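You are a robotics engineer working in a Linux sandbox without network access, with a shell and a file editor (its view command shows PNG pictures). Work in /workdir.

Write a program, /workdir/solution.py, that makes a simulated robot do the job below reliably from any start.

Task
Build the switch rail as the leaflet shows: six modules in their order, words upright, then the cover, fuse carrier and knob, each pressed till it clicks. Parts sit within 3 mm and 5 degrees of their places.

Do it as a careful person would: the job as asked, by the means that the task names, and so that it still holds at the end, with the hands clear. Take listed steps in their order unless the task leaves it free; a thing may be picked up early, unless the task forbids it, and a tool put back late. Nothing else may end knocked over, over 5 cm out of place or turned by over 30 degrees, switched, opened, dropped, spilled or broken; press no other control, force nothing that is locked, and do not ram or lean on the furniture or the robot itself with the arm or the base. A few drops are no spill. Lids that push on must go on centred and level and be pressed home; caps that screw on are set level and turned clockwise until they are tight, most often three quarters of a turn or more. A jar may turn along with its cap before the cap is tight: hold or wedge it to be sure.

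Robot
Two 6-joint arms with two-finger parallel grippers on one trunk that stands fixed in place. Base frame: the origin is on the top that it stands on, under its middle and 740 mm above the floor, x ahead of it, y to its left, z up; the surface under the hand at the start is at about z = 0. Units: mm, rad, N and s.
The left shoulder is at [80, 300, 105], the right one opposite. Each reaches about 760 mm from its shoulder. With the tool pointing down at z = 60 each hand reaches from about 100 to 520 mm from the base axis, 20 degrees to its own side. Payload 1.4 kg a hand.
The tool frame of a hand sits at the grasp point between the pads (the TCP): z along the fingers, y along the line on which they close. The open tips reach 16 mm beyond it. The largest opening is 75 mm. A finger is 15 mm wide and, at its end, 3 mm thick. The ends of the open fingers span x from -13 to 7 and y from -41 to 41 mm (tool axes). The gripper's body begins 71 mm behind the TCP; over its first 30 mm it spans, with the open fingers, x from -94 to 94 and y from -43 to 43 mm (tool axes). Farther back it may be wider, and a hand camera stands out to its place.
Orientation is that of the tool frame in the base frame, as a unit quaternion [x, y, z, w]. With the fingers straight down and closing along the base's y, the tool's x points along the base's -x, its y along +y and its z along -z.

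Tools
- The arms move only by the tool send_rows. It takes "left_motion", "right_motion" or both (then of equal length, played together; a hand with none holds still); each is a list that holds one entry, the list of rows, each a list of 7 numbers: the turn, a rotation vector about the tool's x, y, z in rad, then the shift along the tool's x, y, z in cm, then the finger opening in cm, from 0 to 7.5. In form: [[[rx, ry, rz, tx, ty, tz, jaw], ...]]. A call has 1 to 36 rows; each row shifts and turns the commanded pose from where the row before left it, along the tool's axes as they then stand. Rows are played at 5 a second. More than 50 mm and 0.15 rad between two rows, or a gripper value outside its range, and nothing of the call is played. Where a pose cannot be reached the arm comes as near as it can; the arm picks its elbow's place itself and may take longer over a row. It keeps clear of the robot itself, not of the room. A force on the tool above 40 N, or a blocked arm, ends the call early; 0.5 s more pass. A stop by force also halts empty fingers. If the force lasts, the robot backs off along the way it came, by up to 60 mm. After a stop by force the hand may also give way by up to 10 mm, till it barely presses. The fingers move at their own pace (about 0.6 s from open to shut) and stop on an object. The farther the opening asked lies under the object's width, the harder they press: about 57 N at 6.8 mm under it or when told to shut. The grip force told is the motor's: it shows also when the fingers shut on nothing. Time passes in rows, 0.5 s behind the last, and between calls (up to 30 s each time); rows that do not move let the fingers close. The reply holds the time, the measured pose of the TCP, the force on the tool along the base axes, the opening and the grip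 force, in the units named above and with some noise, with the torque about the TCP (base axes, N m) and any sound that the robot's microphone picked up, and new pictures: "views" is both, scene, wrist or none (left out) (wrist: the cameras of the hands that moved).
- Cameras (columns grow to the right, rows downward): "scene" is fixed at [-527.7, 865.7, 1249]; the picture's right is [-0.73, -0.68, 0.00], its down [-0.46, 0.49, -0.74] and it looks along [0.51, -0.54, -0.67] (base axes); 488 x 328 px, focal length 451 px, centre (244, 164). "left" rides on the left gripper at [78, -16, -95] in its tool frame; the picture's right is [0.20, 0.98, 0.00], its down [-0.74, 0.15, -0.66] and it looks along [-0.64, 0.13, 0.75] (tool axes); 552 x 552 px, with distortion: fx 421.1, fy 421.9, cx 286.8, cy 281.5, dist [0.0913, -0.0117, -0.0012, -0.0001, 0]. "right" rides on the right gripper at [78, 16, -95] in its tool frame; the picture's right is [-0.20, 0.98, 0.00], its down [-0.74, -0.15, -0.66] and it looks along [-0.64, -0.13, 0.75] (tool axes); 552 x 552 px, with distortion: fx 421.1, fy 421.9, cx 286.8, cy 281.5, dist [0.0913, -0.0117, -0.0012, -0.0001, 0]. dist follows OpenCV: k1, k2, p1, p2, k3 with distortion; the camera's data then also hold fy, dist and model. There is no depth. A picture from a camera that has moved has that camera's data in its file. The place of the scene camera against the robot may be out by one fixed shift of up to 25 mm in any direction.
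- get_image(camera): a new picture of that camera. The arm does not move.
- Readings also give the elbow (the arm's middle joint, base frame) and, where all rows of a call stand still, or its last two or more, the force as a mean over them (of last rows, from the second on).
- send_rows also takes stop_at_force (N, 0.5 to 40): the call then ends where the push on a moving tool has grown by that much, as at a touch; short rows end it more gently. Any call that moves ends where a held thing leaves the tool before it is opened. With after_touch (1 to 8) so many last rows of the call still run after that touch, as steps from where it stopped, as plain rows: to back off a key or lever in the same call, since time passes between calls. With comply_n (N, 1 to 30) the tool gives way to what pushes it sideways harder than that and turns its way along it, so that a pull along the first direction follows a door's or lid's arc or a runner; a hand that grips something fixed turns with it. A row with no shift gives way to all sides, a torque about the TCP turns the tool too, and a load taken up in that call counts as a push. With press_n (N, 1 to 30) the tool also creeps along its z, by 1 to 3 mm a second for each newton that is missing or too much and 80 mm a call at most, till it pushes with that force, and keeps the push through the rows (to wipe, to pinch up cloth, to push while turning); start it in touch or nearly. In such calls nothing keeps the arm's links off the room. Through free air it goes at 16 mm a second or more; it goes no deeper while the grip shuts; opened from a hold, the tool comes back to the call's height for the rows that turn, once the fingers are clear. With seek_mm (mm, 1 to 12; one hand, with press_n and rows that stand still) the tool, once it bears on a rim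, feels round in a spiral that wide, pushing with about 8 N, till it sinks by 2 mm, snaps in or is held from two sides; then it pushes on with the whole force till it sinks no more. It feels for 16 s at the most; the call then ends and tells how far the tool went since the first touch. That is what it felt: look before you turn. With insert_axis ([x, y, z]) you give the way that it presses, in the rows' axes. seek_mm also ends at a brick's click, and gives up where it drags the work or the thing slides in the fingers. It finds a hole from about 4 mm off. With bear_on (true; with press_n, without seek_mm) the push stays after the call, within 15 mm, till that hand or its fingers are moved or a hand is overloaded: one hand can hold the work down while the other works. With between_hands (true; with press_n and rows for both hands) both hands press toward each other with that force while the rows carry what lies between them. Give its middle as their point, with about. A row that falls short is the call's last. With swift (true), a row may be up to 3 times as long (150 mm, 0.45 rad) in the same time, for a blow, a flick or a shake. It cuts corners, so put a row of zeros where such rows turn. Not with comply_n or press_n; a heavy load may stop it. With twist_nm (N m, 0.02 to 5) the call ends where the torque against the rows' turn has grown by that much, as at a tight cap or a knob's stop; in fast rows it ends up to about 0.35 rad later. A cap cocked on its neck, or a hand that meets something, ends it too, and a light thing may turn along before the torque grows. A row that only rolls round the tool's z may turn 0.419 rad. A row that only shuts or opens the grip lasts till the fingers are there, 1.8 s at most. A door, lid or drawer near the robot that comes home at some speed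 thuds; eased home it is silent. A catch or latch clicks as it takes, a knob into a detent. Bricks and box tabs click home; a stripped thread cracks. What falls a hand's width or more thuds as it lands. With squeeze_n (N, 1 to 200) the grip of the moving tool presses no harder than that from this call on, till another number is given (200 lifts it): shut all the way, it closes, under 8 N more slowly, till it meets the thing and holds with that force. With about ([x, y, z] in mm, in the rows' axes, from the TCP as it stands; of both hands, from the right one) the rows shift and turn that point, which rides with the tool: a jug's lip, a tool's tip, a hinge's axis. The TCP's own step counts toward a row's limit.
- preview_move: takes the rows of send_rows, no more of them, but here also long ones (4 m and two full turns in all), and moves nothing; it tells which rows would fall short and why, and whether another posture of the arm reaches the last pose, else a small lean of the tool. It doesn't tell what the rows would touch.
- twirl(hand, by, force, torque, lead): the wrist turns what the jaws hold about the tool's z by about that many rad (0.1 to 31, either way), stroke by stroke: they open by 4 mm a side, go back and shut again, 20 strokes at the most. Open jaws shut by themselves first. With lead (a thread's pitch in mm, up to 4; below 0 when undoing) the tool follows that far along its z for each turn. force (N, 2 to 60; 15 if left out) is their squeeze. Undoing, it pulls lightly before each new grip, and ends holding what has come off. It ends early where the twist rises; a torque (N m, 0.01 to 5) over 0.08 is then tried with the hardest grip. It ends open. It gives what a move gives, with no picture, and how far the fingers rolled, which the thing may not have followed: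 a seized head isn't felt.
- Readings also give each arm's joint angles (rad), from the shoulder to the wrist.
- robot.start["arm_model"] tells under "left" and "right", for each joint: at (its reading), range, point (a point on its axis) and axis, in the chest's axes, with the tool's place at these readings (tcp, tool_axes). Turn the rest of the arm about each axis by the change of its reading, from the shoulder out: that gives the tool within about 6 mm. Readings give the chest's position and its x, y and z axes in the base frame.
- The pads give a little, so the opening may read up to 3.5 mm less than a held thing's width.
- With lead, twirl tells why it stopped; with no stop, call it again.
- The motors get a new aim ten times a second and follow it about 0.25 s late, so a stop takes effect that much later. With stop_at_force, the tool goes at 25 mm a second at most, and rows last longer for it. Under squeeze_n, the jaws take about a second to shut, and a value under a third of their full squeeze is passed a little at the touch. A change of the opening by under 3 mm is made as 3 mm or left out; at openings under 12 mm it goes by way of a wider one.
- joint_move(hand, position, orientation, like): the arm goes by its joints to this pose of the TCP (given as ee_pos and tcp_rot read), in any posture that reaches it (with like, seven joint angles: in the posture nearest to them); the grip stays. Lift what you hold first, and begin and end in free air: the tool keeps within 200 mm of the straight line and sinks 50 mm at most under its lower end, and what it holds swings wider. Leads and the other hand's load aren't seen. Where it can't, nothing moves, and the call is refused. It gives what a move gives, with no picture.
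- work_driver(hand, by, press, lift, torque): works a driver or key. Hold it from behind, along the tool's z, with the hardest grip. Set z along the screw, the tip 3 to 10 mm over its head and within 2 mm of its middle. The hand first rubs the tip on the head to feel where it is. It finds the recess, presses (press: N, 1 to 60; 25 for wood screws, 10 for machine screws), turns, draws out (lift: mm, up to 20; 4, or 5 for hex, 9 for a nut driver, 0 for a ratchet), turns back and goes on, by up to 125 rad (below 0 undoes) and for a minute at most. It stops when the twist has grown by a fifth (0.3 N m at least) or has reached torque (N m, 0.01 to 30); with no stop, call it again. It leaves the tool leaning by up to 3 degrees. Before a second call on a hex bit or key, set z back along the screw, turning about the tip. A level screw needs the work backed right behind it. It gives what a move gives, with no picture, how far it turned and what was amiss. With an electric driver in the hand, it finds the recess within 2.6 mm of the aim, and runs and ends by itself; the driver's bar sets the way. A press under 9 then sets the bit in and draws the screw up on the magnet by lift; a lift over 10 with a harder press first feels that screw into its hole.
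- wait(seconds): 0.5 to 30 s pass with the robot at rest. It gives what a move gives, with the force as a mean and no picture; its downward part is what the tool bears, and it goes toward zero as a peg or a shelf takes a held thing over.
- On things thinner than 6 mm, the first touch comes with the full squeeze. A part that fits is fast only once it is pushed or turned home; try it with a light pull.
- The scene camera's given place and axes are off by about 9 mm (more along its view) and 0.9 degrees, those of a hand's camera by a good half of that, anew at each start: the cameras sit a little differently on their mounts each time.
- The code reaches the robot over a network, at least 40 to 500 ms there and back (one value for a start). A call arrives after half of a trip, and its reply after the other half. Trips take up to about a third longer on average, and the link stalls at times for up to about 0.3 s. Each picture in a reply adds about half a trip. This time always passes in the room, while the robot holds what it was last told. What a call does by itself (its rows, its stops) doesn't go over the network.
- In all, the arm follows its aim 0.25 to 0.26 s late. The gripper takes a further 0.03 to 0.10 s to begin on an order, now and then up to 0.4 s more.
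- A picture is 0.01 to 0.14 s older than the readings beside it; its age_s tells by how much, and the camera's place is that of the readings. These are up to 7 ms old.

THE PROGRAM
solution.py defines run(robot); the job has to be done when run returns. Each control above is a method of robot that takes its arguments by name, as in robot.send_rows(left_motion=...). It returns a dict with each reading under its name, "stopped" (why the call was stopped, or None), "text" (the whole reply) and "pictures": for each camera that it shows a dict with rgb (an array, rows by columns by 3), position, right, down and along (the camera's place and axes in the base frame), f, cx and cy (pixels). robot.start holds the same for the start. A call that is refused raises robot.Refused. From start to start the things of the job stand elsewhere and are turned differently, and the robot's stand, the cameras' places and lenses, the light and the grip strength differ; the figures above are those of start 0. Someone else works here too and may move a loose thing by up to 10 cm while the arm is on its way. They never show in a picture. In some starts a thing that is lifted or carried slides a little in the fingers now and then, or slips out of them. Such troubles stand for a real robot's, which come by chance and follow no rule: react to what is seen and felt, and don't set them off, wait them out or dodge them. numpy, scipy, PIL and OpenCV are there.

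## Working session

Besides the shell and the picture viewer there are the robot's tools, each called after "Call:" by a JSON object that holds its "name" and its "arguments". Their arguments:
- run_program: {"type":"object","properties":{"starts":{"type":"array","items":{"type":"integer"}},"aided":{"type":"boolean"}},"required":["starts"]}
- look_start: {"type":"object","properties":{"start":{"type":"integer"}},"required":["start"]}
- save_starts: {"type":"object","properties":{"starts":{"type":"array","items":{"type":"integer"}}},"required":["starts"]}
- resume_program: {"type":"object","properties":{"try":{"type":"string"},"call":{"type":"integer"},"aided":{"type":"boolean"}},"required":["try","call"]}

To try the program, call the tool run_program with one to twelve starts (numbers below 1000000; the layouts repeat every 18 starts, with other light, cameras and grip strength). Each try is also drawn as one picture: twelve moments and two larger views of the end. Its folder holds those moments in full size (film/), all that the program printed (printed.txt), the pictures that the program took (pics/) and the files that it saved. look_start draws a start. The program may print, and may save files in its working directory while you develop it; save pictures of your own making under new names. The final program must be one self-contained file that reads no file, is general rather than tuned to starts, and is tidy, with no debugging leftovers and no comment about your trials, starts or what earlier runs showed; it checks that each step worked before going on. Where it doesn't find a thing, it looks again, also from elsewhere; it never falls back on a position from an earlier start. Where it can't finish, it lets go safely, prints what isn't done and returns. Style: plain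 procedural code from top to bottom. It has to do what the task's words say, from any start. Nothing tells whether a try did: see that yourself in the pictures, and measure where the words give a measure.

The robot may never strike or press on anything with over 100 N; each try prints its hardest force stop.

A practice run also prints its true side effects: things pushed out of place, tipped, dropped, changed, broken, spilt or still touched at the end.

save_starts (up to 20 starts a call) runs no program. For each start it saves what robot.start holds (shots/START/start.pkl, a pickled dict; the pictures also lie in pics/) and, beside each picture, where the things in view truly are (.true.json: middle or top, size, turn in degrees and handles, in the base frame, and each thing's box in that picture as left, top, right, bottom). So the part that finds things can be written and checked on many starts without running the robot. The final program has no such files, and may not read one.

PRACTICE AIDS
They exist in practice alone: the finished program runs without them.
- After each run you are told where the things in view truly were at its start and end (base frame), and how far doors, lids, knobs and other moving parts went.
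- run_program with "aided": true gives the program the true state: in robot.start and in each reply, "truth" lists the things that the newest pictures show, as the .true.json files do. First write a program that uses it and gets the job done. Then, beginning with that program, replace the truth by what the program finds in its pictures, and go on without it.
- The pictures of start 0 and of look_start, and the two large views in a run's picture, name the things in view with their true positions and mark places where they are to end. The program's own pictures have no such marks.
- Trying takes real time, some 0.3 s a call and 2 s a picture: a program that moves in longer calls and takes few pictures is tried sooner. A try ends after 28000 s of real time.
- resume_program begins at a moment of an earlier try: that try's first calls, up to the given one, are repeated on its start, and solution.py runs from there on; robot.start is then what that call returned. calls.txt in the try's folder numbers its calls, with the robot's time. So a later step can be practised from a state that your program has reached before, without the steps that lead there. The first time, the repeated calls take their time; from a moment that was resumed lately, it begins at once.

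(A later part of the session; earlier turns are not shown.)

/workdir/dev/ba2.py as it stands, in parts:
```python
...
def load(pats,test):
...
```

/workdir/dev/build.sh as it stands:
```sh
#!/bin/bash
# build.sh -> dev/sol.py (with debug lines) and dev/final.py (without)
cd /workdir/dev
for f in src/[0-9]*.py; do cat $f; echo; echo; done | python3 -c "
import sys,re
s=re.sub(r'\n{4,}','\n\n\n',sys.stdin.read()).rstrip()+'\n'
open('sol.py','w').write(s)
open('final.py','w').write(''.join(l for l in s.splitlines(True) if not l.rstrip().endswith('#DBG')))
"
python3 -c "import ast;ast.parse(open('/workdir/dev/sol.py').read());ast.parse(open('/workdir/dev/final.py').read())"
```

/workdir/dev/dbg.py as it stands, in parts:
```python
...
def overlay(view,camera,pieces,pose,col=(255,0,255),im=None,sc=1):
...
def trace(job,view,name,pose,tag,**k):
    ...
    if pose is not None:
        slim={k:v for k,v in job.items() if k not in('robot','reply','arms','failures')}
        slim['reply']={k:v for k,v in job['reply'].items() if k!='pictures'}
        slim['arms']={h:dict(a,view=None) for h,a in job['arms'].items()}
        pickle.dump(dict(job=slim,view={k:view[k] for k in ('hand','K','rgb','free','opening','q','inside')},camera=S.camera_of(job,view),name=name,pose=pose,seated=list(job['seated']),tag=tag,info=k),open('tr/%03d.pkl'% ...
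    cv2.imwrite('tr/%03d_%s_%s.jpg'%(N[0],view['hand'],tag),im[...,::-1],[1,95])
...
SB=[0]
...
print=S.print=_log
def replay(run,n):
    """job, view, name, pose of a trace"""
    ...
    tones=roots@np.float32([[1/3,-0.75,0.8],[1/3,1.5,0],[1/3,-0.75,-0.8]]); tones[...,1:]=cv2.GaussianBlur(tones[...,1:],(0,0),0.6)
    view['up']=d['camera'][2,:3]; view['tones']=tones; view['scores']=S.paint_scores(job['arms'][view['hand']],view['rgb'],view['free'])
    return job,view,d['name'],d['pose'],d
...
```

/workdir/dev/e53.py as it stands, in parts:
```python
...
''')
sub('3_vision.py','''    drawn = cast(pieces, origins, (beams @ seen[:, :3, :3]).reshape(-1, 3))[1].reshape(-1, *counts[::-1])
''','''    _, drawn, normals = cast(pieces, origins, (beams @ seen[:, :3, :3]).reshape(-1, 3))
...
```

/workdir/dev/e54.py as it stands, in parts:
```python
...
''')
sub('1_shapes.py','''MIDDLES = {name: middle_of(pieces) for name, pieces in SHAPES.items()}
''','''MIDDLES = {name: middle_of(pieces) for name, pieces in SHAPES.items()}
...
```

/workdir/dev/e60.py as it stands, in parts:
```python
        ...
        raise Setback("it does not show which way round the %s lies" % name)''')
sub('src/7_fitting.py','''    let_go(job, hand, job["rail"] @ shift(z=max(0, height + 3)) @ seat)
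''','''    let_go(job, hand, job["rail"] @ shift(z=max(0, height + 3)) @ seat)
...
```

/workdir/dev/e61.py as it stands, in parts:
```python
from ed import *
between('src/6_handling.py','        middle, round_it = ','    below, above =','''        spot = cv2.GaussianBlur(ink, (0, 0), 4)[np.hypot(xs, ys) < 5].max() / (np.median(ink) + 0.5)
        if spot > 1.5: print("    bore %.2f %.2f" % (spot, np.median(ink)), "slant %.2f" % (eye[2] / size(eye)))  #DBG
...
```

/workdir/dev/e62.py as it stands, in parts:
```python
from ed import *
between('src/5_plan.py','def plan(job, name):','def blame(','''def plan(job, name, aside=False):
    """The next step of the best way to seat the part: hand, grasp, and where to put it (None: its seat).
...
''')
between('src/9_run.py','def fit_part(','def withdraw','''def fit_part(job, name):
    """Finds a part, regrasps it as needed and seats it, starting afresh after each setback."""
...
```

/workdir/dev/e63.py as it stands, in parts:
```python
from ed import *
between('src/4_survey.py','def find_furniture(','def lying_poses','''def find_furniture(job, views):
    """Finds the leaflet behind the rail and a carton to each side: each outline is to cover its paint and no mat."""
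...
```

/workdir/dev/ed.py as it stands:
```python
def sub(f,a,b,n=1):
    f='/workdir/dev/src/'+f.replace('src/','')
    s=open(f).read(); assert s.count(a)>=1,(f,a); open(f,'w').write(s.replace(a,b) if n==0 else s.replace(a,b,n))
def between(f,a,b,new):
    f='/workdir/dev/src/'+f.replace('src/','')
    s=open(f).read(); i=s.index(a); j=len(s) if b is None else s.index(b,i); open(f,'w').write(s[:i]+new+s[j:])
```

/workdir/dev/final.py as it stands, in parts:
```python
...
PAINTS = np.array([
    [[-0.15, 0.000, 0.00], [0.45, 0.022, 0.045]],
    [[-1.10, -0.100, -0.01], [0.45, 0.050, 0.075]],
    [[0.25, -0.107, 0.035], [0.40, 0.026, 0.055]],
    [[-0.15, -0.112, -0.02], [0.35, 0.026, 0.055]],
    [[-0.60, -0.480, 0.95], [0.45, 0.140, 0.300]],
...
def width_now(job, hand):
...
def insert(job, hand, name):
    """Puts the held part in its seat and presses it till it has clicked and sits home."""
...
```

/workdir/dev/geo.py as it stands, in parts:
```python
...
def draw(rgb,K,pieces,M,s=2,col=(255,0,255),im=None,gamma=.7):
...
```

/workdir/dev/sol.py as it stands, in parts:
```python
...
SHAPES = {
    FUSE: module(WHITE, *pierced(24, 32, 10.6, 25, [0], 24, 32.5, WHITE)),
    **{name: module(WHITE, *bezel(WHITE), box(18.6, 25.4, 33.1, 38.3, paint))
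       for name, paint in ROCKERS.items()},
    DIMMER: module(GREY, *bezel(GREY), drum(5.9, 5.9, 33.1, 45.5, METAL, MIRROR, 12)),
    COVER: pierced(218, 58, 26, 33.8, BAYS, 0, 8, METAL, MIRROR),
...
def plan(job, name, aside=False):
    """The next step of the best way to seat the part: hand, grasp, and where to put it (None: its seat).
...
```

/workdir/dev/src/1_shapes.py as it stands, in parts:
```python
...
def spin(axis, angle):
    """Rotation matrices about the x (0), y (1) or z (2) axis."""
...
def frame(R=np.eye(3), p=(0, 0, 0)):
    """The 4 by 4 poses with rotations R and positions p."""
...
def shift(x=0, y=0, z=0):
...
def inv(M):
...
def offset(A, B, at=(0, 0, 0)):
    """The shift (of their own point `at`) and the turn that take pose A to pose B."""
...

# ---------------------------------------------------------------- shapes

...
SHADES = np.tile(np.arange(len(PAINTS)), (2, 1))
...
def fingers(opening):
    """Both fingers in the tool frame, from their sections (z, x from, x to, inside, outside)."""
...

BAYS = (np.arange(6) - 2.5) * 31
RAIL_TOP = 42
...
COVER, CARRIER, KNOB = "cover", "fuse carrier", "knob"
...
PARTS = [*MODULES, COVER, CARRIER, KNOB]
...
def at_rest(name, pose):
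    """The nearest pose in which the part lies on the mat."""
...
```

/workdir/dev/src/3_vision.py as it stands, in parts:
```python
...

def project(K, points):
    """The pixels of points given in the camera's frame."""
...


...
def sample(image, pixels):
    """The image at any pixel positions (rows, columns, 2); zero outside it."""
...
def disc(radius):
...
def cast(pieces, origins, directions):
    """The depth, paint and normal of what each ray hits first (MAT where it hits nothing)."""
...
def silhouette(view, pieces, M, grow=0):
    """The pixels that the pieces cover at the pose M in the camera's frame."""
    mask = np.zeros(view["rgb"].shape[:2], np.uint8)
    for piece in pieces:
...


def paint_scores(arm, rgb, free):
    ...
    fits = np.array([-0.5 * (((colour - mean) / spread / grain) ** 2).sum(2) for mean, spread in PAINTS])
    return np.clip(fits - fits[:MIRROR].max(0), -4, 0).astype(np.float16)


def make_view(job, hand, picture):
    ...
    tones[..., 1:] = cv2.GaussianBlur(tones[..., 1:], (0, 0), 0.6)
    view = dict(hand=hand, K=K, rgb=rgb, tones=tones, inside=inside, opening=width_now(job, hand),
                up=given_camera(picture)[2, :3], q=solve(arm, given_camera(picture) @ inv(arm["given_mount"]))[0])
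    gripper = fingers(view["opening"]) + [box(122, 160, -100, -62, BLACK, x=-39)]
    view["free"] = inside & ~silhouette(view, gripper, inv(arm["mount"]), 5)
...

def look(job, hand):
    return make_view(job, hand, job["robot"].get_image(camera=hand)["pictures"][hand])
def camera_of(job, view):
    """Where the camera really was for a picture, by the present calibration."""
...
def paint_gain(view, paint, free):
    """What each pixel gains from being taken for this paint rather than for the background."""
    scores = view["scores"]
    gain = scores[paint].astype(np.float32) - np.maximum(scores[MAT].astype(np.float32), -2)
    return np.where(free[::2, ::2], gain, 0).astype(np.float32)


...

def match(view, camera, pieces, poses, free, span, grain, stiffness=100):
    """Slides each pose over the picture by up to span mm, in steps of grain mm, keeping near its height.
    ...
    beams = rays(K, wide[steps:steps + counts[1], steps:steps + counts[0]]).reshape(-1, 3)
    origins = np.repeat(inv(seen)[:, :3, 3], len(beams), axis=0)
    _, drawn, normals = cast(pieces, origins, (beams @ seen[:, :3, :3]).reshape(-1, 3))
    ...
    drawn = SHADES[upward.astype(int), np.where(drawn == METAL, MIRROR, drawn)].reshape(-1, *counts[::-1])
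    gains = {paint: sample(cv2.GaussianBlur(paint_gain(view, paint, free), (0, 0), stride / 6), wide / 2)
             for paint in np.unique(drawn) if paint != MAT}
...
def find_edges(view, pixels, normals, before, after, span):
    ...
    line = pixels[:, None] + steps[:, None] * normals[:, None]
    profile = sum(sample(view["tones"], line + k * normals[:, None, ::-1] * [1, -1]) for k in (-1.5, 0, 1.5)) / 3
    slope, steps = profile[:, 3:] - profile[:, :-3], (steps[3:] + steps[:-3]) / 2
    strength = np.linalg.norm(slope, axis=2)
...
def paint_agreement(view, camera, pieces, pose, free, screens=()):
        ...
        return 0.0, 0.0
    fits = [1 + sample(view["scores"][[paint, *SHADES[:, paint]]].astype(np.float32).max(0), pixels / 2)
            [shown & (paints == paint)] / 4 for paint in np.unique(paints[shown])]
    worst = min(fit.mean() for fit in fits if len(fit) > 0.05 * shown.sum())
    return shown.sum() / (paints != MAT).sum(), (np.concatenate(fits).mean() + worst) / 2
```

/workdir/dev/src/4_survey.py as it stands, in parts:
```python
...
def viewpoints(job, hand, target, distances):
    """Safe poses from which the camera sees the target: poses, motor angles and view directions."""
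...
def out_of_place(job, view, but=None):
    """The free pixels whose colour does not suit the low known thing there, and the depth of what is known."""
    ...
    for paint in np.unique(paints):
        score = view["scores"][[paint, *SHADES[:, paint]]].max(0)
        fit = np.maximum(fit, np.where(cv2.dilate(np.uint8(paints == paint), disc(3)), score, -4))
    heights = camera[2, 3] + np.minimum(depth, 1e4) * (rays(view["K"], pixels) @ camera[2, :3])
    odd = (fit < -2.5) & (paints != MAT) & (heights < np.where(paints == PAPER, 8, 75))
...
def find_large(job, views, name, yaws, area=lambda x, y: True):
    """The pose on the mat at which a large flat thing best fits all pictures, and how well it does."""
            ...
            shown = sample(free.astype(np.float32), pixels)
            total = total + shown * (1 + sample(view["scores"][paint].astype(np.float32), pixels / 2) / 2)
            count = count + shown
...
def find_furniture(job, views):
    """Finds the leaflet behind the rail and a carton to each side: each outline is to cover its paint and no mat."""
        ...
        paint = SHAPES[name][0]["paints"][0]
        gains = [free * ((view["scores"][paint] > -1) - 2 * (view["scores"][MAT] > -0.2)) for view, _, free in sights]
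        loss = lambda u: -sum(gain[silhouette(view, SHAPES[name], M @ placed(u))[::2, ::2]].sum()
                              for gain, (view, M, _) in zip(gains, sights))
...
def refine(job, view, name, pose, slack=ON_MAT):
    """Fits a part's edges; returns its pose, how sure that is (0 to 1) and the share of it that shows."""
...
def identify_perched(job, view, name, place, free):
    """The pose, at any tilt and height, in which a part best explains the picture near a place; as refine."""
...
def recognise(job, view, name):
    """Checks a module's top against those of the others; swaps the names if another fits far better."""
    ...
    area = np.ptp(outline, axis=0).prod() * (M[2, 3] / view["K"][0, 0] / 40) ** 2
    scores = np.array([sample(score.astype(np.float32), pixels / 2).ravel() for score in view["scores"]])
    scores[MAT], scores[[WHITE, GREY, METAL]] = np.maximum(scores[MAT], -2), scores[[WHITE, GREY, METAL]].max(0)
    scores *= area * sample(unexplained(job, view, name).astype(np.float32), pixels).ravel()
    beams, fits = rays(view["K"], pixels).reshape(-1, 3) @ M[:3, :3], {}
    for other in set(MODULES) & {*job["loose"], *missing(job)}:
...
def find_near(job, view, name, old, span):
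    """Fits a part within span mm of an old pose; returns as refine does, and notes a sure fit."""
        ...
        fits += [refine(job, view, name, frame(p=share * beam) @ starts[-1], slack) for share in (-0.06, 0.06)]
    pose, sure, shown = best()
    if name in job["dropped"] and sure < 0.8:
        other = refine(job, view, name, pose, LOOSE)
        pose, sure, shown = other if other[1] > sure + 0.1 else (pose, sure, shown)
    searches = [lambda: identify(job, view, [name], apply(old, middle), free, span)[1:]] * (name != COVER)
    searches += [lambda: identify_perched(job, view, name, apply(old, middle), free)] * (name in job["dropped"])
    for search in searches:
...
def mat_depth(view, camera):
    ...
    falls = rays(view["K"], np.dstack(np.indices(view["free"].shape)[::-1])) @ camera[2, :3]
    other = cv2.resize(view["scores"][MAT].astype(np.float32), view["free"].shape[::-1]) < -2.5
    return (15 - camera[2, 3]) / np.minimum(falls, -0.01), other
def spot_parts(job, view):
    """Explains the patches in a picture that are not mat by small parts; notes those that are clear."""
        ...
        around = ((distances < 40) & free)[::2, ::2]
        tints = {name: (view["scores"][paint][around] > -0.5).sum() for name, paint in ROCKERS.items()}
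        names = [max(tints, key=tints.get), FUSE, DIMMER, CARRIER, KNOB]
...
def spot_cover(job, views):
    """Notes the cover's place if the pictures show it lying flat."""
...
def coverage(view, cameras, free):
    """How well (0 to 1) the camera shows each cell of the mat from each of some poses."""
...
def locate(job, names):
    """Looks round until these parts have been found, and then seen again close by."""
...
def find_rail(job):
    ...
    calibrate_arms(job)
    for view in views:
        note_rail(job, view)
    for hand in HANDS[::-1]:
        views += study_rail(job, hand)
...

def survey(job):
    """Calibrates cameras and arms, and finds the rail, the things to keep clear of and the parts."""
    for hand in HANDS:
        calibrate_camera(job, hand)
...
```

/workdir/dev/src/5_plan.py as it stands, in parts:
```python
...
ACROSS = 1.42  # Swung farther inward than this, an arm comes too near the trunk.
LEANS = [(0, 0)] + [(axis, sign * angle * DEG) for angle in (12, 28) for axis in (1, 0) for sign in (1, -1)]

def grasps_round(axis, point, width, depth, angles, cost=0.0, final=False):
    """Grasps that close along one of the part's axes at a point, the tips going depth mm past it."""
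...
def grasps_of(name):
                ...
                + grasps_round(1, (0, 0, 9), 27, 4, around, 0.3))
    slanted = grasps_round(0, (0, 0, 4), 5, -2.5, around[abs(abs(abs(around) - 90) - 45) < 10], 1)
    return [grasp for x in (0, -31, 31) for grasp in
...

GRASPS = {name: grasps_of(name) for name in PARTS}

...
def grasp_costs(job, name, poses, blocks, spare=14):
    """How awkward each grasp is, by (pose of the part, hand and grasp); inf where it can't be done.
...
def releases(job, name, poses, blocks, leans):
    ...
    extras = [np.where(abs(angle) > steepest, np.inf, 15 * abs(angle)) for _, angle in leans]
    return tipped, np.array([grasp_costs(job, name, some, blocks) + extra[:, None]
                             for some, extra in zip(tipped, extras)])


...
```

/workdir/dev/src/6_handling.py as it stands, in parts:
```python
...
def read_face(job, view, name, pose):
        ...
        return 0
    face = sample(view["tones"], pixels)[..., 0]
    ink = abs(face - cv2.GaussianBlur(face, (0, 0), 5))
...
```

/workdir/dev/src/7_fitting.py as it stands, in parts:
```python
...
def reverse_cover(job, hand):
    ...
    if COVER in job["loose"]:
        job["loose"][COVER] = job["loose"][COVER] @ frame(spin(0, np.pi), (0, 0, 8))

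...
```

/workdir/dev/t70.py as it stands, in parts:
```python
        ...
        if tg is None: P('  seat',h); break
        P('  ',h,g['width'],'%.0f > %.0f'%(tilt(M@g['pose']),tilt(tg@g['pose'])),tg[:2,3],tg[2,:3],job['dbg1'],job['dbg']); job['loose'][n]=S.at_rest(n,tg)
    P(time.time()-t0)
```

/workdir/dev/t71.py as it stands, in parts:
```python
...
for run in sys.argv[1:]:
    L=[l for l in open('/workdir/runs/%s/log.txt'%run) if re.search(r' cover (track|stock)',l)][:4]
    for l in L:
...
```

```bash
cd /workdir/dev; cat > e1.py <<'E'
from ed import *
sub('4_survey.py','''    pose, sure, shown = best()
''','''    pose, sure, shown = best()
    if name == COVER:
        fits = [refine(job, view, name, pose @ shift(x=PITCH * windows), slack) for windows in (-3, -2, -1, 1, 2, 3)]
        pose, sure, shown = max([fit for fit in fits if fit[1] > sure + 0.04 and fit[2] > 0.6],
                                key=lambda fit: fit[1], default=(pose, sure, shown))
''')
sub('1_shapes.py','BAYS = (np.arange(6) - 2.5) * 31','PITCH = 31\nBAYS = (np.arange(6) - 2.5) * PITCH')
between('5_plan.py','''    slanted = grasps_round(0''','''GRASPS = {name''','''    square = [grasp for x in (0, -PITCH, PITCH) for grasp in
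              grasps_round(1, (x, 0, 2), 58, 0, [0], abs(x) / 30, final=True)
              + grasps_round(1, (x, 0, 3.5), 58, 0, leans / 1.5, 0.3 + abs(x) / 30)
              + grasps_round(0, (x, 0, 3.5), 5, 0, leans / 1.5, 1 + abs(x) / 30)]
    slanted = grasps_round(0, (0, 0, 4), 5, -2.5, [-52.5, -45, -37.5, 37.5, 45, 52.5], 1)
    grasps = square + [grasp for grasp in slanted if grasp["pose"][2, 0] < 0]
    return grasps + [dict(grasp, pose=COVER_REVERSED @ grasp["pose"], final=False) for grasp in grasps]


''')
sub('5_plan.py','''LEANS = [''','''COVER_REVERSED = frame(spin(0, np.pi), (0, 0, 8))
LEANS = [''')
sub('7_fitting.py','job["loose"][COVER] @ frame(spin(0, np.pi), (0, 0, 8))','job["loose"][COVER] @ COVER_REVERSED')
E
python3 e1.py; ./build.sh; cat > t72.py <<'E'
from dbg import *
from builtins import print
import resource
rss=lambda: resource.getrusage(0).ru_maxrss//1024
print('import',rss())
for n in (108,121,122):
    job,view,name,pose,d=replay('048_start109',n); p,s,sh=S.find_near(job,view,name,pose,20); print(n,p[:2,3],s,sh,rss())
job=pickle.load(open('../runs/048_start109/sb20.pkl','rb')); job['failures']={n:np.zeros(2*len(S.GRASPS[n])) for n in S.PARTS}; n=S.COVER
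print(job['loose'][n][:3])
for k in range(5):
    t0=time.time()
    M=job['loose'][n]; _,h,g,tg=S.next_step(job,n); tilt=lambda G:np.degrees(np.arccos(min(1,-G[2,2])))*np.sign(G[2,0])
    if tg is None: print('  seat',h); break
    print('  ',h,g['width'],'%.0f > %.0f'%(tilt(M@g['pose']),tilt(tg@g['pose'])),tg[:2,3],tg[2,:3],job['dbg1'],job['dbg'],time.time()-t0,rss()); job['loose'][n]=S.at_rest(n,tg)
E
python3 t72.py; cat > t73.py <<'E'
from t64 import *
import resource
rss=lambda: resource.getrusage(0).ru_maxrss//1024
print('import',rss())
job,views=survey_views('048_start103'); print('views',len(views),rss())
S.find_furniture(job,views); print('furn',rss())
S.spot_cover(job,views); print('cover',rss())
for v in views: S.spot_parts(job,v)
print('parts',rss(),list(job['loose']))
for n in S.PARTS[:2]: S.next_step(job,n); print('plan',rss())
E
NOTRACE=1 python3 t73.py; rm -f log.txt
```

```text
import 92
108 [ 347.7  -184.97] 0.8982538859751255 1 125
121 [ 347.75 -185.76] 0.9364797041808941 1 144
122 [ 347.88 -186.06] 0.9434140545241573 1 144
[[ -0.     1.     0.   383.38]
 [  1.     0.    -0.    75.27]
 [ -0.     0.    -1.     8.  ]]
   left 58 -0 > -0 [440. 240.] [-0.  0. -1.] 0.06673088221105039 24.965822522887837 66.29263663291931 395
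   left 5 -45 > 45 [396.04 198.86] [0. 1. 0.] 6.0901176820473335 21.650287476716294 64.5573365688324 398
   left 5 45 > -45 [440. 240.] [0. 0. 1.] 3.1691770429995865 13.528762147702881 3.656294822692871 398
  seat left
import 92
views 26 353
furn 365
cover 365Traceback (most recent call last):
  File "/workdir/dev/t73.py", line 8, in <module>
    for v in views: S.spot_parts(job,v)
                    ~~~~~~~~~~~~^^^^^^^
  File "/workdir/dev/sol.py", line 1325, in spot_parts
    if name is not None and sure > .4: trace(job, view, name, pose, "spot", sure=sure, shown=shown, at=pose[:3, 3], label=label)  #DBG
                                       ~~~~~^^^^^^^^^^^^^^^^^^^^^^^^^^^^^^^^^^^^^^^^^^^^^^^^^^^^^^^^^^^^^^^^^^^^^^^^^^^^^^^^^^^^
  File "/workdir/dev/dbg.py", line 36, in trace
    print('%3d t%.0f %s %s %s %s'%(N[0],job['reply']['t'],view['hand'][0],name[:6],tag,' '.join(a+'='+fmt(v) for a,v in k.items())))
                                        ~~~~~~~~~~~~^^^^^
KeyError: 't'
```

```bash
cd /workdir/dev; cat > t73.py <<'E'
from t64 import *
import resource,tracemalloc
S.trace=lambda *a,**k:None
def rss():
    c,p=tracemalloc.get_traced_memory(); tracemalloc.reset_peak()
    return 'maxrss %d now %d peak+%d cpu %.0f'%(resource.getrusage(0).ru_maxrss//1024,c>>20,(p-c)>>20,time.process_time())
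tracemalloc.start()
print('import',rss())
job,views=survey_views('048_start103'); print('views',len(views),rss())
S.find_large(job,views[:1],'rail',np.arange(-130,-49,4)*S.DEG); print('rail',rss())
S.find_furniture(job,views); print('furn',rss())
S.spot_cover(job,views); print('cover',rss())
for v in views: S.spot_parts(job,v)
print('parts',rss(),list(job['loose']))
v=views[-8]; views=None
job['reply']=pickle.load(open('../runs/048_start103/survey.pkl','rb'))['reply']; job['failures']={n:np.zeros(2*len(S.GRASPS[n])) for n in S.PARTS}
S.viewpoints(job,'left',np.array([300,0,40]),(210,260,310,360)); print('viewpoints',rss())
G,q,_=S.viewpoints(job,'left',np.array([300,0,40]),(230,300)); S.coverage(v,G,v['free']); print('coverage',rss())
for n in (S.FUSE,S.COVER,S.KNOB): S.identify_perched(job,v,n,np.array([300,-100,20.]),v['free']); print('perched',rss())
job['dropped']={S.FUSE}; S.out_of_place(job,v); print('oop',rss())
for n in S.PARTS[:2]+[S.KNOB,S.COVER]: S.plan(job,n,True); print('plan',rss())
E
python3 t73.py; rm -f log.txt
```

```text
import maxrss 92 now 0 peak+0 cpu 1
views 26 maxrss 355 now 219 peak+22 cpu 4
rail maxrss 358 now 219 peak+24 cpu 7
furn maxrss 368 now 219 peak+38 cpu 18
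cover maxrss 368 now 219 peak+29 cpu 20
parts maxrss 409 now 219 peak+63 cpu 134 ['cover', 'grey dimmer module', 'knob', 'red oven module', 'yellow hood module', 'blue fridge module', 'green washer module', 'white fuse module', 'fuse carrier']
viewpoints maxrss 409 now 23 peak+196 cpu 134
coverage maxrss 409 now 23 peak+20 cpu 134
perched maxrss 409 now 23 peak+93 cpu 140
perched maxrss 482 now 23 peak+208 cpu 147
perched maxrss 482 now 23 peak+25 cpu 151
oop maxrss 482 now 23 peak+32 cpu 151
plan maxrss 482 now 23 peak+212 cpu 162
plan maxrss 482 now 23 peak+204 cpu 174
plan maxrss 873 now 23 peak+548 cpu 194
plan maxrss 873 now 23 peak+133 cpu 203
```

```bash
cd /workdir/dev; cat > e1.py <<'E'
from ed import *
sub('1_shapes.py','''# ---------------------------------------------------------------- shapes''','''def in_batches(function, items, count):
    """The function's results for the items, worked out so many at a time to spare memory."""
    return np.concatenate([function(items[first:first + count]) for first in range(0, len(items), count)])


# ---------------------------------------------------------------- shapes''')
between('3_vision.py','''    origins = np.repeat(inv(seen)''','''    gains = {paint''','''    drawn = in_batches(lambda some: draw(pieces, camera, some, beams), poses, 20).reshape(-1, *counts[::-1])
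''')
sub('3_vision.py','''def match(view,''','''def draw(pieces, camera, poses, beams):
    """The shade of paint that each of the camera's beams meets, with the pieces at each of the poses."""
    seen = inv(camera) @ poses
    origins = np.repeat(inv(seen)[:, :3, 3], len(beams), axis=0)
    _, paints, normals = cast(pieces, origins, (beams @ seen[:, :3, :3]).reshape(-1, 3))
    upward = (normals * np.repeat(poses[:, 2, :3], len(beams), axis=0)).sum(1) > 0.5
    return SHADES[upward.astype(int), np.where(paints == METAL, MIRROR, paints)].astype(np.uint8)


def match(view,''')
sub('5_plan.py','''    return tipped, np.array([grasp_costs(job, name, some, blocks) + extra[:, None]
                             for some, extra in zip(tipped, extras)])
''','''    return tipped, np.array([in_batches(lambda some: grasp_costs(job, name, some, blocks), leaning, 96) + extra[:, None]
                             for leaning, extra in zip(tipped, extras)], np.float32)
''')
sub('3_vision.py','''    view = dict(hand=hand, K=K, rgb=rgb, tones=tones, inside=inside, opening=width_now(job, hand),
''','''    view = dict(hand=hand, K=K, tones=np.int16(tones / TONE_STEP), inside=inside, opening=width_now(job, hand),
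''')
sub('3_vision.py','''    gripper = fingers(view["opening"])''','''    view["rgb"] = rgb  #DBG
    gripper = fingers(view["opening"])''')
sub('3_vision.py','view["rgb"].shape[:2]','view["inside"].shape')
sub('3_vision.py','''    profile = sum(sample(view["tones"], line + k * normals[:, None, ::-1] * [1, -1]) for k in (-1.5, 0, 1.5)) / 3
''','''    profile = sum(tones_at(view, line + k * normals[:, None, ::-1] * [1, -1]) for k in (-1.5, 0, 1.5)) / 3
''')
sub('3_vision.py','''def look(job, hand):''','''def tones_at(view, pixels):
    """Brightness, greenness and warmth at the pixels, on a scale with even noise."""
    return sample(view["tones"], pixels) * np.float32(TONE_STEP)


def look(job, hand):''')
sub('3_vision.py','''def project(K, points):''','''TONE_STEP = 1 / 64


def project(K, points):''')
sub('3_vision.py','''pictures

TONE_STEP''','''pictures

TONE_STEP''')
sub('6_handling.py','sample(view["tones"], pixels)[..., 0]','tones_at(view, pixels)[..., 0]')
sub('4_survey.py','''    for view in views:
        spot_parts(job, view)
    locate(job, PARTS)''','''    for view in views:
        spot_parts(job, view)''')
sub('9_run.py','''        survey(job)
''','''        survey(job)
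        locate(job, PARTS)
''')
E
python3 e1.py; sed -i "s/view\['tones'\]=tones;/view['tones']=np.int16(tones*64);/" dbg.py; grep -n '"rgb"\|"tones"' src/*.py | cut -c1-140; ./build.sh; awk 'length>120{print FILENAME":"FNR": "length}' final.py; sed -i 's/^v=views\[-8\]; views=None/v=views[-8]; views=None; rss()/' t73.py; python3 t73.py; rm -f log.txt
```

```text
src/3_vision.py:84:    rgb = straighten(picture["rgb"])
src/3_vision.py:91:    view["rgb"] = rgb  #DBG
src/3_vision.py:100:    return sample(view["tones"], pixels) * np.float32(TONE_STEP)
import maxrss 92 now 0 peak+0 cpu 1
views 26 maxrss 312 now 174 peak+25 cpu 4
rail maxrss 316 now 174 peak+24 cpu 6
furn maxrss 322 now 174 peak+38 cpu 16
cover maxrss 323 now 174 peak+29 cpu 19
parts maxrss 323 now 174 peak+32 cpu 109 ['cover', 'grey dimmer module', 'knob', 'red oven module', 'yellow hood module', 'blue fridge module', 'green washer module', 'white fuse module', 'fuse carrier']
viewpoints maxrss 323 now 22 peak+15 cpu 109
coverage maxrss 323 now 22 peak+20 cpu 109
perched maxrss 323 now 22 peak+5 cpu 113
perched maxrss 323 now 22 peak+17 cpu 120
perched maxrss 323 now 22 peak+4 cpu 123
oop maxrss 323 now 22 peak+32 cpu 124
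plan maxrss 323 now 22 peak+25 cpu 132
plan maxrss 323 now 22 peak+25 cpu 140
plan maxrss 323 now 22 peak+60 cpu 157
plan maxrss 323 now 22 peak+15 cpu 162
```

```bash
cd /workdir/dev; grep -n '"scores"' src/*.py | cut -c1-190; cat > e1.py <<'E'
from ed import *
sub('3_vision.py','TONE_STEP = 1 / 64\n','TONE_STEP, SCORE_STEP = 1 / 64, 1 / 30  # Tones and scores are kept as whole numbers of these steps.\n')
sub('3_vision.py','''    return np.clip(fits - fits[:MIRROR].max(0), -4, 0).astype(np.float16)''','''    return np.int8(np.round(np.clip(fits - fits[:MIRROR].max(0), -4, 0) / SCORE_STEP))''')
sub('3_vision.py','''def look(job, hand):''','''def scores_of(view, paints):
    return view["scores"][paints] * np.float32(SCORE_STEP)


def any_shade(view, paint):
    """The scores of the paint, whichever way its face looks."""
    return scores_of(view, [paint, *SHADES[:, paint]]).max(0)


def look(job, hand):''')
sub('3_vision.py','''    scores = view["scores"]
    gain = scores[paint].astype(np.float32) - np.maximum(scores[MAT].astype(np.float32), -2)
    return np.where(free[::2, ::2], gain, 0).astype(np.float32)
''','''    return (scores_of(view, paint) - np.maximum(scores_of(view, MAT), -2)) * free[::2, ::2]
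''')
sub('3_vision.py','''    fits = [1 + sample(view["scores"][[paint, *SHADES[:, paint]]].astype(np.float32).max(0), pixels / 2)
            [shown & (paints == paint)] / 4 for paint in np.unique(paints[shown])]
''','''    fits = [1 + sample(any_shade(view, paint), pixels / 2)[shown & (paints == paint)] / 4
            for paint in np.unique(paints[shown])]
''')
sub('4_survey.py','''        score = view["scores"][[paint, *SHADES[:, paint]]].max(0)
        fit = np.maximum(fit, np.where(cv2.dilate(np.uint8(paints == paint), disc(3)), score, -4))
''','''        fit = np.maximum(fit, np.where(cv2.dilate(np.uint8(paints == paint), disc(3)), any_shade(view, paint), -4))
''')
sub('4_survey.py','sample(view["scores"][paint].astype(np.float32), pixels / 2)','sample(scores_of(view, paint), pixels / 2)')
sub('4_survey.py','''        gains = [free * ((view["scores"][paint] > -1) - 2 * (view["scores"][MAT] > -0.2)) for view, _, free in sights]
''','''        gains = [np.int8(free * ((scores_of(view, paint) > -1) - 2 * (scores_of(view, MAT) > -0.2)))
                 for view, _, free in sights]
''')
sub('4_survey.py','np.array([sample(score.astype(np.float32), pixels / 2).ravel() for score in view["scores"]])','np.array([sample(scores_of(view, paint), pixels / 2).ravel() for paint in range(len(PAINTS))])')
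sub('4_survey.py','cv2.resize(view["scores"][MAT].astype(np.float32),','cv2.resize(scores_of(view, MAT),')
sub('4_survey.py','(view["scores"][paint][around] > -0.5)','(scores_of(view, paint)[around] > -0.5)')
E
python3 e1.py;  ./build.sh; grep -n '"scores"' src/*.py | cut -c1-190; awk 'length>120{print FILENAME":"FNR": "length}' final.py; python3 t73.py | head -6; python3 t72.py | head -4; rm -f log.txt; cat > wrap_full.py <<'E'
import sys,os,resource; sys.path.insert(0,'/workdir/dev')
from dbg import *
def run(robot):
    try: S.run(robot)
    finally: print('== setbacks',SB[0],'cpu %.0f wall %.0f rss %d'%(time.process_time(),time.time()-T0,resource.getrusage(0).ru_maxrss>>10))
E
cp wrap_full.py ../solution.py
```

```text
src/3_vision.py:94:    view["scores"] = paint_scores(arm, rgb, view["free"])
src/3_vision.py:115:    scores = view["scores"]
src/3_vision.py:270:    fits = [1 + sample(view["scores"][[paint, *SHADES[:, paint]]].astype(np.float32).max(0), pixels / 2)
src/4_survey.py:173:    camera, shape = camera_of(job, view), view["scores"].shape[1:]
src/4_survey.py:178:        score = view["scores"][[paint, *SHADES[:, paint]]].max(0)
src/4_survey.py:206:            total = total + shown * (1 + sample(view["scores"][paint].astype(np.float32), pixels / 2) / 2)
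src/4_survey.py:229:        gains = [free * ((view["scores"][paint] > -1) - 2 * (view["scores"][MAT] > -0.2)) for view, _, free in sights]
src/4_survey.py:348:    scores = np.array([sample(score.astype(np.float32), pixels / 2).ravel() for score in view["scores"]])
src/4_survey.py:438:    other = cv2.resize(view["scores"][MAT].astype(np.float32), view["free"].shape[::-1]) < -2.5
src/4_survey.py:453:        tints = {name: (view["scores"][paint][around] > -0.5).sum() for name, paint in ROCKERS.items()}
src/3_vision.py:94:    view["scores"] = paint_scores(arm, rgb, view["free"])
src/3_vision.py:104:    return view["scores"][paints] * np.float32(SCORE_STEP)
src/4_survey.py:173:    camera, shape = camera_of(job, view), view["scores"].shape[1:]
import maxrss 92 now 0 peak+0 cpu 1
views 26 maxrss 276 now 136 peak+27 cpu 4
rail maxrss 278 now 136 peak+24 cpu 6
furn maxrss 278 now 136 peak+12 cpu 15
cover maxrss 284 now 136 peak+29 cpu 17
parts maxrss 284 now 136 peak+32 cpu 101 ['cover', 'grey dimmer module', 'knob', 'red oven module', 'yellow hood module', 'blue fridge module', 'green washer module', 'white fuse module', 'fuse carrier']
import 92
108 [ 347.69 -184.93] 0.9005676233462593 1 127
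121 [ 347.75 -185.76] 0.936499200626032 1 143
122 [ 347.88 -186.05] 0.9433855704470426 1 143
```

```bash
cd /workdir; for s in 103 105 106 108 111 112 113 114; do echo "-- $s"; grep -h "SLIP\|Trying\|UNSETTLED\|SHORT\|SWAP\|pop\|EXPLORE" runs/048_start$s/log.txt | cut -c1-130; done; echo; for s in 103 104 105 106 108 110 111 112 113 114; do echo -n "$s probes $(grep -c probe runs/048_start$s/log.txt) plans $(grep -c PLAN runs/048_start$s/log.txt); "; done
```

```text
-- 103
Trying again: the right hand did not get there (stopped in row 9 (right hand): the held thing left the tool; the commanded pose is
    SLIP red oven module at [ 424.37 -288.6   101.74] after 9.0 s
Trying again: the red oven module lies the other way round.
-- 105
Trying again: the red oven module is not where it was.
    SWAP yellow hood module grey dimmer module {'yell': -962, 'grey': -564}
Trying again: that is not the yellow hood module.
    SWAP yellow hood module grey dimmer module {'yell': -595, 'grey': -438}
Trying again: that is not the yellow hood module.
-- 106
    SWAP white fuse module yellow hood module {'blue': -1149, 'gree': -1148, 'whit': -813, 'red ': -1144, 'grey': -919, 'yell': -4
Trying again: the right hand did not get there (stopped in row 5 (right hand): the held thing left the tool; the commanded pose is
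    SLIP white fuse module at [ 469.16 -147.27  130.77] after 6.6 s
Trying again: the right hand did not get there (stopped in row 18 (right hand): the held thing left the tool; the commanded pose i
    SLIP white fuse module at [ 441.36 -242.51  168.02] after 9.1 s
-- 108
    UNSETTLED [-1.67 -1.2  -0.14 -0.25 -0.23 -0.46] [-0.58 -0.03  2.54  0.83  1.01  1.21] (array([-0.58, -0.03,  2.55,  0.83,  1.0
    UNSETTLED [ 1.33  1.46  2.53  0.4  -0.42  0.16] [0.94 0.86 1.24 0.95 0.92 1.8 ] (array([0.94, 0.86, 1.23, 0.96, 0.92, 1.79]), 
Trying again: the right hand does not get there.
    UNSETTLED [-0.85  0.78 -0.47  0.04  0.01  0.37] [ 0.33  0.44  1.62  1.09  1.57 -1.43] (array([ 0.34,  0.44,  1.62,  1.08,  1.5
Trying again: the right hand met something.
Trying again: the right hand did not get there (stopped in row 12 (right hand): the held thing left the tool; the commanded pose i
    SLIP cover at [ 373.88 -140.61   99.  ] after 7.6 s
-- 111
    UNSETTLED [ 0.18 -1.04  2.29 -0.22 -0.11 -0.24] [ 1.02  0.85  0.99  0.97  1.36 -0.53] (array([ 1.02,  0.85,  0.98,  0.97,  1.3
Trying again: the left hand did not get there (stopped in row 7 (left hand): the held thing left the tool; the commanded pose is n
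    SLIP green washer module at [405.02 285.34  87.77] after 5.6 s
-- 112
    SWAP yellow hood module white fuse module {'yell': -1326, 'blue': -1337, 'whit': -1064, 'gree': -1337, 'red ': -1337, 'grey': 
    SWAP yellow hood module white fuse module {'yell': -2544, 'blue': -2544, 'whit': -596, 'gree': -2543, 'red ': -2541, 'grey': -
    SWAP yellow hood module white fuse module {'yell': -1184, 'blue': -1184, 'whit': -1025, 'gree': -1184, 'red ': -1184, 'grey': 
    SWAP yellow hood module white fuse module {'yell': -1749, 'blue': -1749, 'whit': -489, 'gree': -1749, 'red ': -1749, 'grey': -
Trying again: the right hand did not get there (stopped in row 22 (right hand): the held thing left the tool; the commanded pose i
    SLIP red oven module at [ 217.49 -407.48  131.89] after 11.2 s
Trying again: the green washer module did not come along.
    SLIP green washer module at [ 293.79 -358.45   68.87] after 5.0 s
Trying again: the green washer module lies the other way round.
Trying again: the grey dimmer module lies differently.
Trying again: the knob lies differently.
-- 113
Trying again: the green washer module is not where it was.
-- 114
Trying again: the right hand did not get there (stopped in row 4 (right hand): the held thing left the tool; the commanded pose is
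    SLIP fuse carrier at [358.55 -55.26 105.14] after 6.6 s
    SHORT ['left hand out of reach, approached as far as the arm can: row 26 (row 26: joint 6 at its end (1 is at the shoulder); s

103 probes 9 plans 21; 104 probes 9 plans 19; 105 probes 11 plans 19; 106 probes 9 plans 21; 108 probes 11 plans 21; 110 probes 9 plans 20; 111 probes 9 plans 20; 112 probes 9 plans 23; 113 probes 10 plans 18; 114 probes 9 plans 22; 
```

```bash
cd /workdir; grep -B6 -A5 "SWAP" runs/048_start105/log.txt | grep -v checkpoint | cut -c1-150; echo ------; grep -B7 -A6 "met something\|does not get there" runs/048_start108/log.txt | grep -v checkpoint | cut -c1-190
```

```text
 92 t1020 l yellow track sure=0.78 shown=1.00 moved=[0.1 0.6 -0.6 0.1 0.2 0.2]
    closed 44.8 [-0.47  0.05  0.56  0.46 -0.37  0.12]
 93 t1032 l yellow load edges=0.89 e0=0.72 e1=0.89 paints=0.62 moved=[1.9 -0.0 0.6 0.3 0.6 0.4] w=44.80
    t1039 None stopped in row 3 (left hand): the force on the tool changed by as much as was asked; the commanded pose now li [-0.5, -1.1, 0.8]
    put [ 3.6  -9.29  5.42 -2.64 -0.86  0.18] [-0.5, -1.1, 0.8]
 94 t1042 l yellow track sure=0.89 shown=1 moved=[-3.1 0.0 6.6 -0.5 -0.1 -0.2]
    SWAP yellow hood module grey dimmer module {'yell': -962, 'grey': -564}
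Trying again: that is not the yellow hood module.
 95 t1052 l yellow stock sure=0.75 shown=0.98 moved=[3.8 -0.3 -0.9 -0.1 -0.5 -0.2]
PLAN yellow hood module left 46 60 tilt 23 [463.56  86.42] -> (array([410.  , 198.98]), np.float64(0.0)) c0.1
 96 t1085 l yellow track sure=0.80 shown=1 moved=[1.1 1.6 -1.1 -0.1 -0.5 0.1]
--
 98 t1093 l yellow track sure=0.66 shown=1 moved=[-0.4 -1.3 -0.1 0.0 -0.0 0.0]
    closed 45.0 [-0.24 -1.09 -0.13 -0.11  0.23 -0.24]
 99 t1102 l yellow load edges=0.77 e0=0.77 e1=0.76 paints=0.80 moved=[0.3 -0.1 0.3 0.0 -0.0 -0.0] w=45.00
    t1110 None stopped in row 3 (left hand): the force on the tool changed by as much as was asked; the commanded pose now li [-0.7, 0.6, -0.4]
    put [-1.46  0.43 -2.05 -0.04  0.18 -0.15] [-0.7, 0.6, -0.4]
100 t1113 l yellow track sure=0.79 shown=1 moved=[-0.1 0.8 -1.3 -0.4 -0.0 -0.1]
    SWAP yellow hood module grey dimmer module {'yell': -595, 'grey': -438}
Trying again: that is not the yellow hood module.
101 t1133 r yellow stock sure=0.92 shown=1 moved=[-3.6 1.2 -0.2 -0.1 0.5 -0.4]
PLAN yellow hood module right 32 46 tilt 0 [ 286.89 -278.12] -> seat c0.0
102 t1140 r yellow track sure=0.93 shown=1 moved=[0.9 0.1 -0.2 -0.1 0.6 -0.2]
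------
    put [-0.42 -0.57 -0.36  0.15  0.02 -0.19] [-1.5, 0.7, -0.4]
 91 t802 l yellow track sure=0.75 shown=1 moved=[-0.1 -0.0 -0.2 -0.1 0.4 0.1]
PLAN yellow hood module right 46 60 tilt 37 [216.07 192.79] -> (array([ 425., -270.]), np.float64(1.0)) c0.7
 92 t845 r yellow track sure=0.75 shown=1 moved=[8.3 1.2 5.0 0.5 -0.0 0.3]
 93 t847 r yellow track sure=0.73 shown=1 moved=[0.9 -0.6 0.6 -0.1 -0.0 -0.0]
 94 t852 r yellow track sure=0.69 shown=1.00 moved=[-2.8 1.0 -0.4 -0.0 0.2 0.3]
    UNSETTLED [ 1.33  1.46  2.53  0.4  -0.42  0.16] [0.94 0.86 1.24 0.95 0.92 1.8 ] (array([0.94, 0.86, 1.23, 0.96, 0.92, 1.79]), np.float64(0.26498028613063696)) [-0.8, -1.3, -0.3]
Trying again: the right hand does not get there.
PLAN yellow hood module right 46 60 tilt 37 [222.33 194.19] -> (array([ 425., -210.]), np.float64(1.0)) c0.4
 95 t902 r yellow track sure=0.74 shown=1 moved=[0.8 -1.0 4.5 0.4 0.2 0.1]
 96 t906 r yellow track sure=0.70 shown=1 moved=[-1.6 0.9 -0.3 -0.3 -0.1 0.3]
    closed 45.0 [-0.59  0.48  0.42  0.01 -0.05  0.1 ]
 97 t923 r yellow load edges=0.84 e0=0.72 e1=0.84 paints=0.90 moved=[1.7 0.0 -1.7 0.4 1.8 0.3] w=45.00
--
123 t1128 r rail rail ag=0.93 moved=[0.3 -0.6 0.0 0.0 0.5 -0.0] part=[-0.2 0.4 -0.3 -0.0 0.2 -179.9]
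124 t1128 r grey d seat edges=0.38 off=[-0.0 0.0 -0.2 -0.0 0.0 0.0]
PLAN cover right 58 72 tilt 0 [378.15  11.08] -> seat c2.1
125 t1135 r cover track sure=0.98 shown=0.88 moved=[2.7 0.3 0.8 0.2 0.2 0.5]
126 t1136 r cover track sure=0.97 shown=0.92 moved=[1.6 -1.5 0.3 0.1 0.1 -0.3]
    t1140 None stopped in row 4 (right hand): the force on the tool changed by as much as was asked; the commanded pose now l [0.1, 0.3, 1.9]
Trying again: the right hand met something.
PLAN cover right 58 72 tilt 0 [382.51   9.86] -> seat c5.2
127 t1164 r cover track sure=0.96 shown=0.96 moved=[-0.1 0.2 1.0 0.3 0.2 0.0]
128 t1168 r cover track sure=0.91 shown=0.83 moved=[-0.8 1.2 0.2 0.2 0.1 0.2]
    closed 57.2 [-0.46  1.05 -0.21 -0.33 -0.46  0.19]
    t1176 None stopped in row 12 (right hand): the held thing left the tool; the commanded pose is now the measured one [1.0, 1.0, -0.3]
```

```bash
cd /workdir/dev; R=../runs/048_start105/tr; python3 zoom.py 4 2 130 $R/093.pkl $R/094.pkl $R/094.pkl:r $R/095.pkl; sed -n '/PLAN yellow/,/ 93 t/p' ../runs/048_start105/log.txt | head -24 | cut -c1-150
```

```text
PLAN yellow hood module left 46 60 tilt 37 [336.03 273.95] -> (array([ 290., -270.]), np.float64(1.0)) c0.6
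 91 t1016 l yellow track sure=0.86 shown=1 moved=[-0.9 -2.6 0.2 -0.1 0.7 -0.1]
 92 t1020 l yellow track sure=0.78 shown=1.00 moved=[0.1 0.6 -0.6 0.1 0.2 0.2]
    closed 44.8 [-0.47  0.05  0.56  0.46 -0.37  0.12]
 93 t1032 l yellow load edges=0.89 e0=0.72 e1=0.89 paints=0.62 moved=[1.9 -0.0 0.6 0.3 0.6 0.4] w=44.80
PLAN yellow hood module left 46 60 tilt 23 [463.56  86.42] -> (array([410.  , 198.98]), np.float64(0.0)) c0.1
 96 t1085 l yellow track sure=0.80 shown=1 moved=[1.1 1.6 -1.1 -0.1 -0.5 0.1]
 97 t1088 l yellow track sure=0.78 shown=1 moved=[-0.2 0.2 0.2 0.1 -0.2 0.3]
 98 t1093 l yellow track sure=0.66 shown=1 moved=[-0.4 -1.3 -0.1 0.0 -0.0 0.0]
    closed 45.0 [-0.24 -1.09 -0.13 -0.11  0.23 -0.24]
 99 t1102 l yellow load edges=0.77 e0=0.77 e1=0.76 paints=0.80 moved=[0.3 -0.1 0.3 0.0 -0.0 -0.0] w=45.00
    t1110 None stopped in row 3 (left hand): the force on the tool changed by as much as was asked; the commanded pose now li [-0.7, 0.6, -0.4]
    put [-1.46  0.43 -2.05 -0.04  0.18 -0.15] [-0.7, 0.6, -0.4]
100 t1113 l yellow track sure=0.79 shown=1 moved=[-0.1 0.8 -1.3 -0.4 -0.0 -0.1]
    SWAP yellow hood module grey dimmer module {'yell': -595, 'grey': -438}
Trying again: that is not the yellow hood module.
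checkpoint sb3 t 1113.1 cpu 183 wall 1692
101 t1133 r yellow stock sure=0.92 shown=1 moved=[-3.6 1.2 -0.2 -0.1 0.5 -0.4]
PLAN yellow hood module right 32 46 tilt 0 [ 286.89 -278.12] -> seat c0.0
102 t1140 r yellow track sure=0.93 shown=1 moved=[0.9 0.1 -0.2 -0.1 0.6 -0.2]
103 t1145 r yellow track sure=0.89 shown=0.98 moved=[-0.2 1.2 -0.8 -0.2 0.1 0.2]
    closed 30.9 [ 0.47 -0.44 -2.12  0.14  0.1  -0.11]
104 t1166 r yellow load edges=0.87 e0=0.87 e1=0.90 paints=0.91 moved=[-0.0 -0.0 -0.0 0.0 -0.0 -0.0] w=30.90
105 t1168 r yellow steady edges=0.63 moved=[0.0 0.0 0.0 0.0 0.0 -0.0] w=30.90
```

View /workdir/dev/v/a.png

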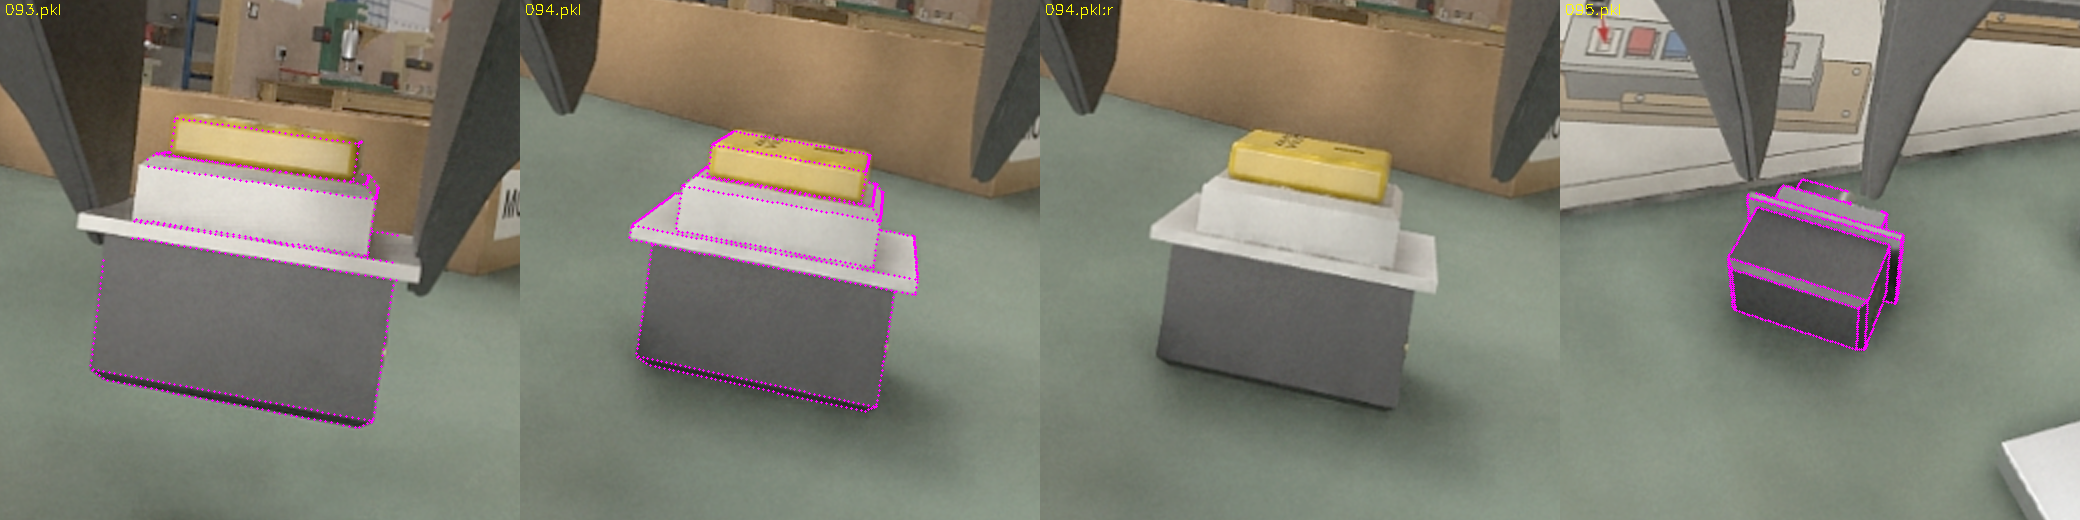

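```bash
cd /workdir/dev; cat > e1.py <<'E'
from ed import *
sub('4_survey.py','''    scores[MAT], scores[[WHITE, GREY, METAL]] = np.maximum(scores[MAT], -2), scores[[WHITE, GREY, METAL]].max(0)
''','''    scores[MAT], scores[[WHITE, GREY, METAL]] = np.maximum(scores[MAT], -2), scores[[WHITE, GREY, METAL]].max(0)
    scores[YELLOW] = scores[[YELLOW, WOOD]].max(0)  # Under glare, yellow turns as pale as wood.
''')
E
python3 e1.py; ./build.sh; cat > t74.py <<'E'
from dbg import *
from builtins import print
S.print=print
import glob,re
job,view,name,pose,d=replay('048_start105',94); print(S.recognise(job,view,name))
cnt=0
for run in ('048_start103','048_start104','048_start106','048_start108','048_start110','048_start111','048_start113','048_start114'):
    for l in open('/workdir/runs/%s/log.txt'%run):
        if re.search(r' (yellow|white |grey d) track',l):
            job,view,name,pose,d=replay(run,int(l.split()[0]))
            if name in job['loose']:
                cnt+=1
                if S.recognise(job,view,name)!=name: print(run,l)
print(cnt)
E
python3 t74.py; rm -f log.txt
```

```text
    SWAP yellow hood module grey dimmer module {'grey': -564, 'yell': -933}
grey dimmer module
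187
```

```bash
cd /workdir/dev; cat > t74.py <<'E'
from dbg import *
from builtins import print
job,view,name,pose,d=replay('048_start105',94)
M=S.inv(S.camera_of(job,view))@job['loose'][name]; print(S.offset(pose,job['loose'][name]))
im=view['rgb'].copy()
ims=[im]+[cv2.cvtColor(np.uint8(255*(1+S.scores_of(view,p)/4)).repeat(2,0).repeat(2,1),cv2.COLOR_GRAY2RGB) for p in (S.YELLOW,S.WOOD,S.WHITE)]
ims[0]=overlay(view,S.camera_of(job,view),S.SHAPES[name],job['loose'][name])
c=S.project(view['K'],M[:3,3]).astype(int)
cv2.imwrite('v/a.png',np.hstack([i[max(0,c[1]-60):c[1]+170,c[0]-130:c[0]+130][::-1,::-1,::-1] for i in ims]))
E
python3 t74.py
```

```text
[-0.05  0.16 -6.56  0.01  0.   -0.  ]
```

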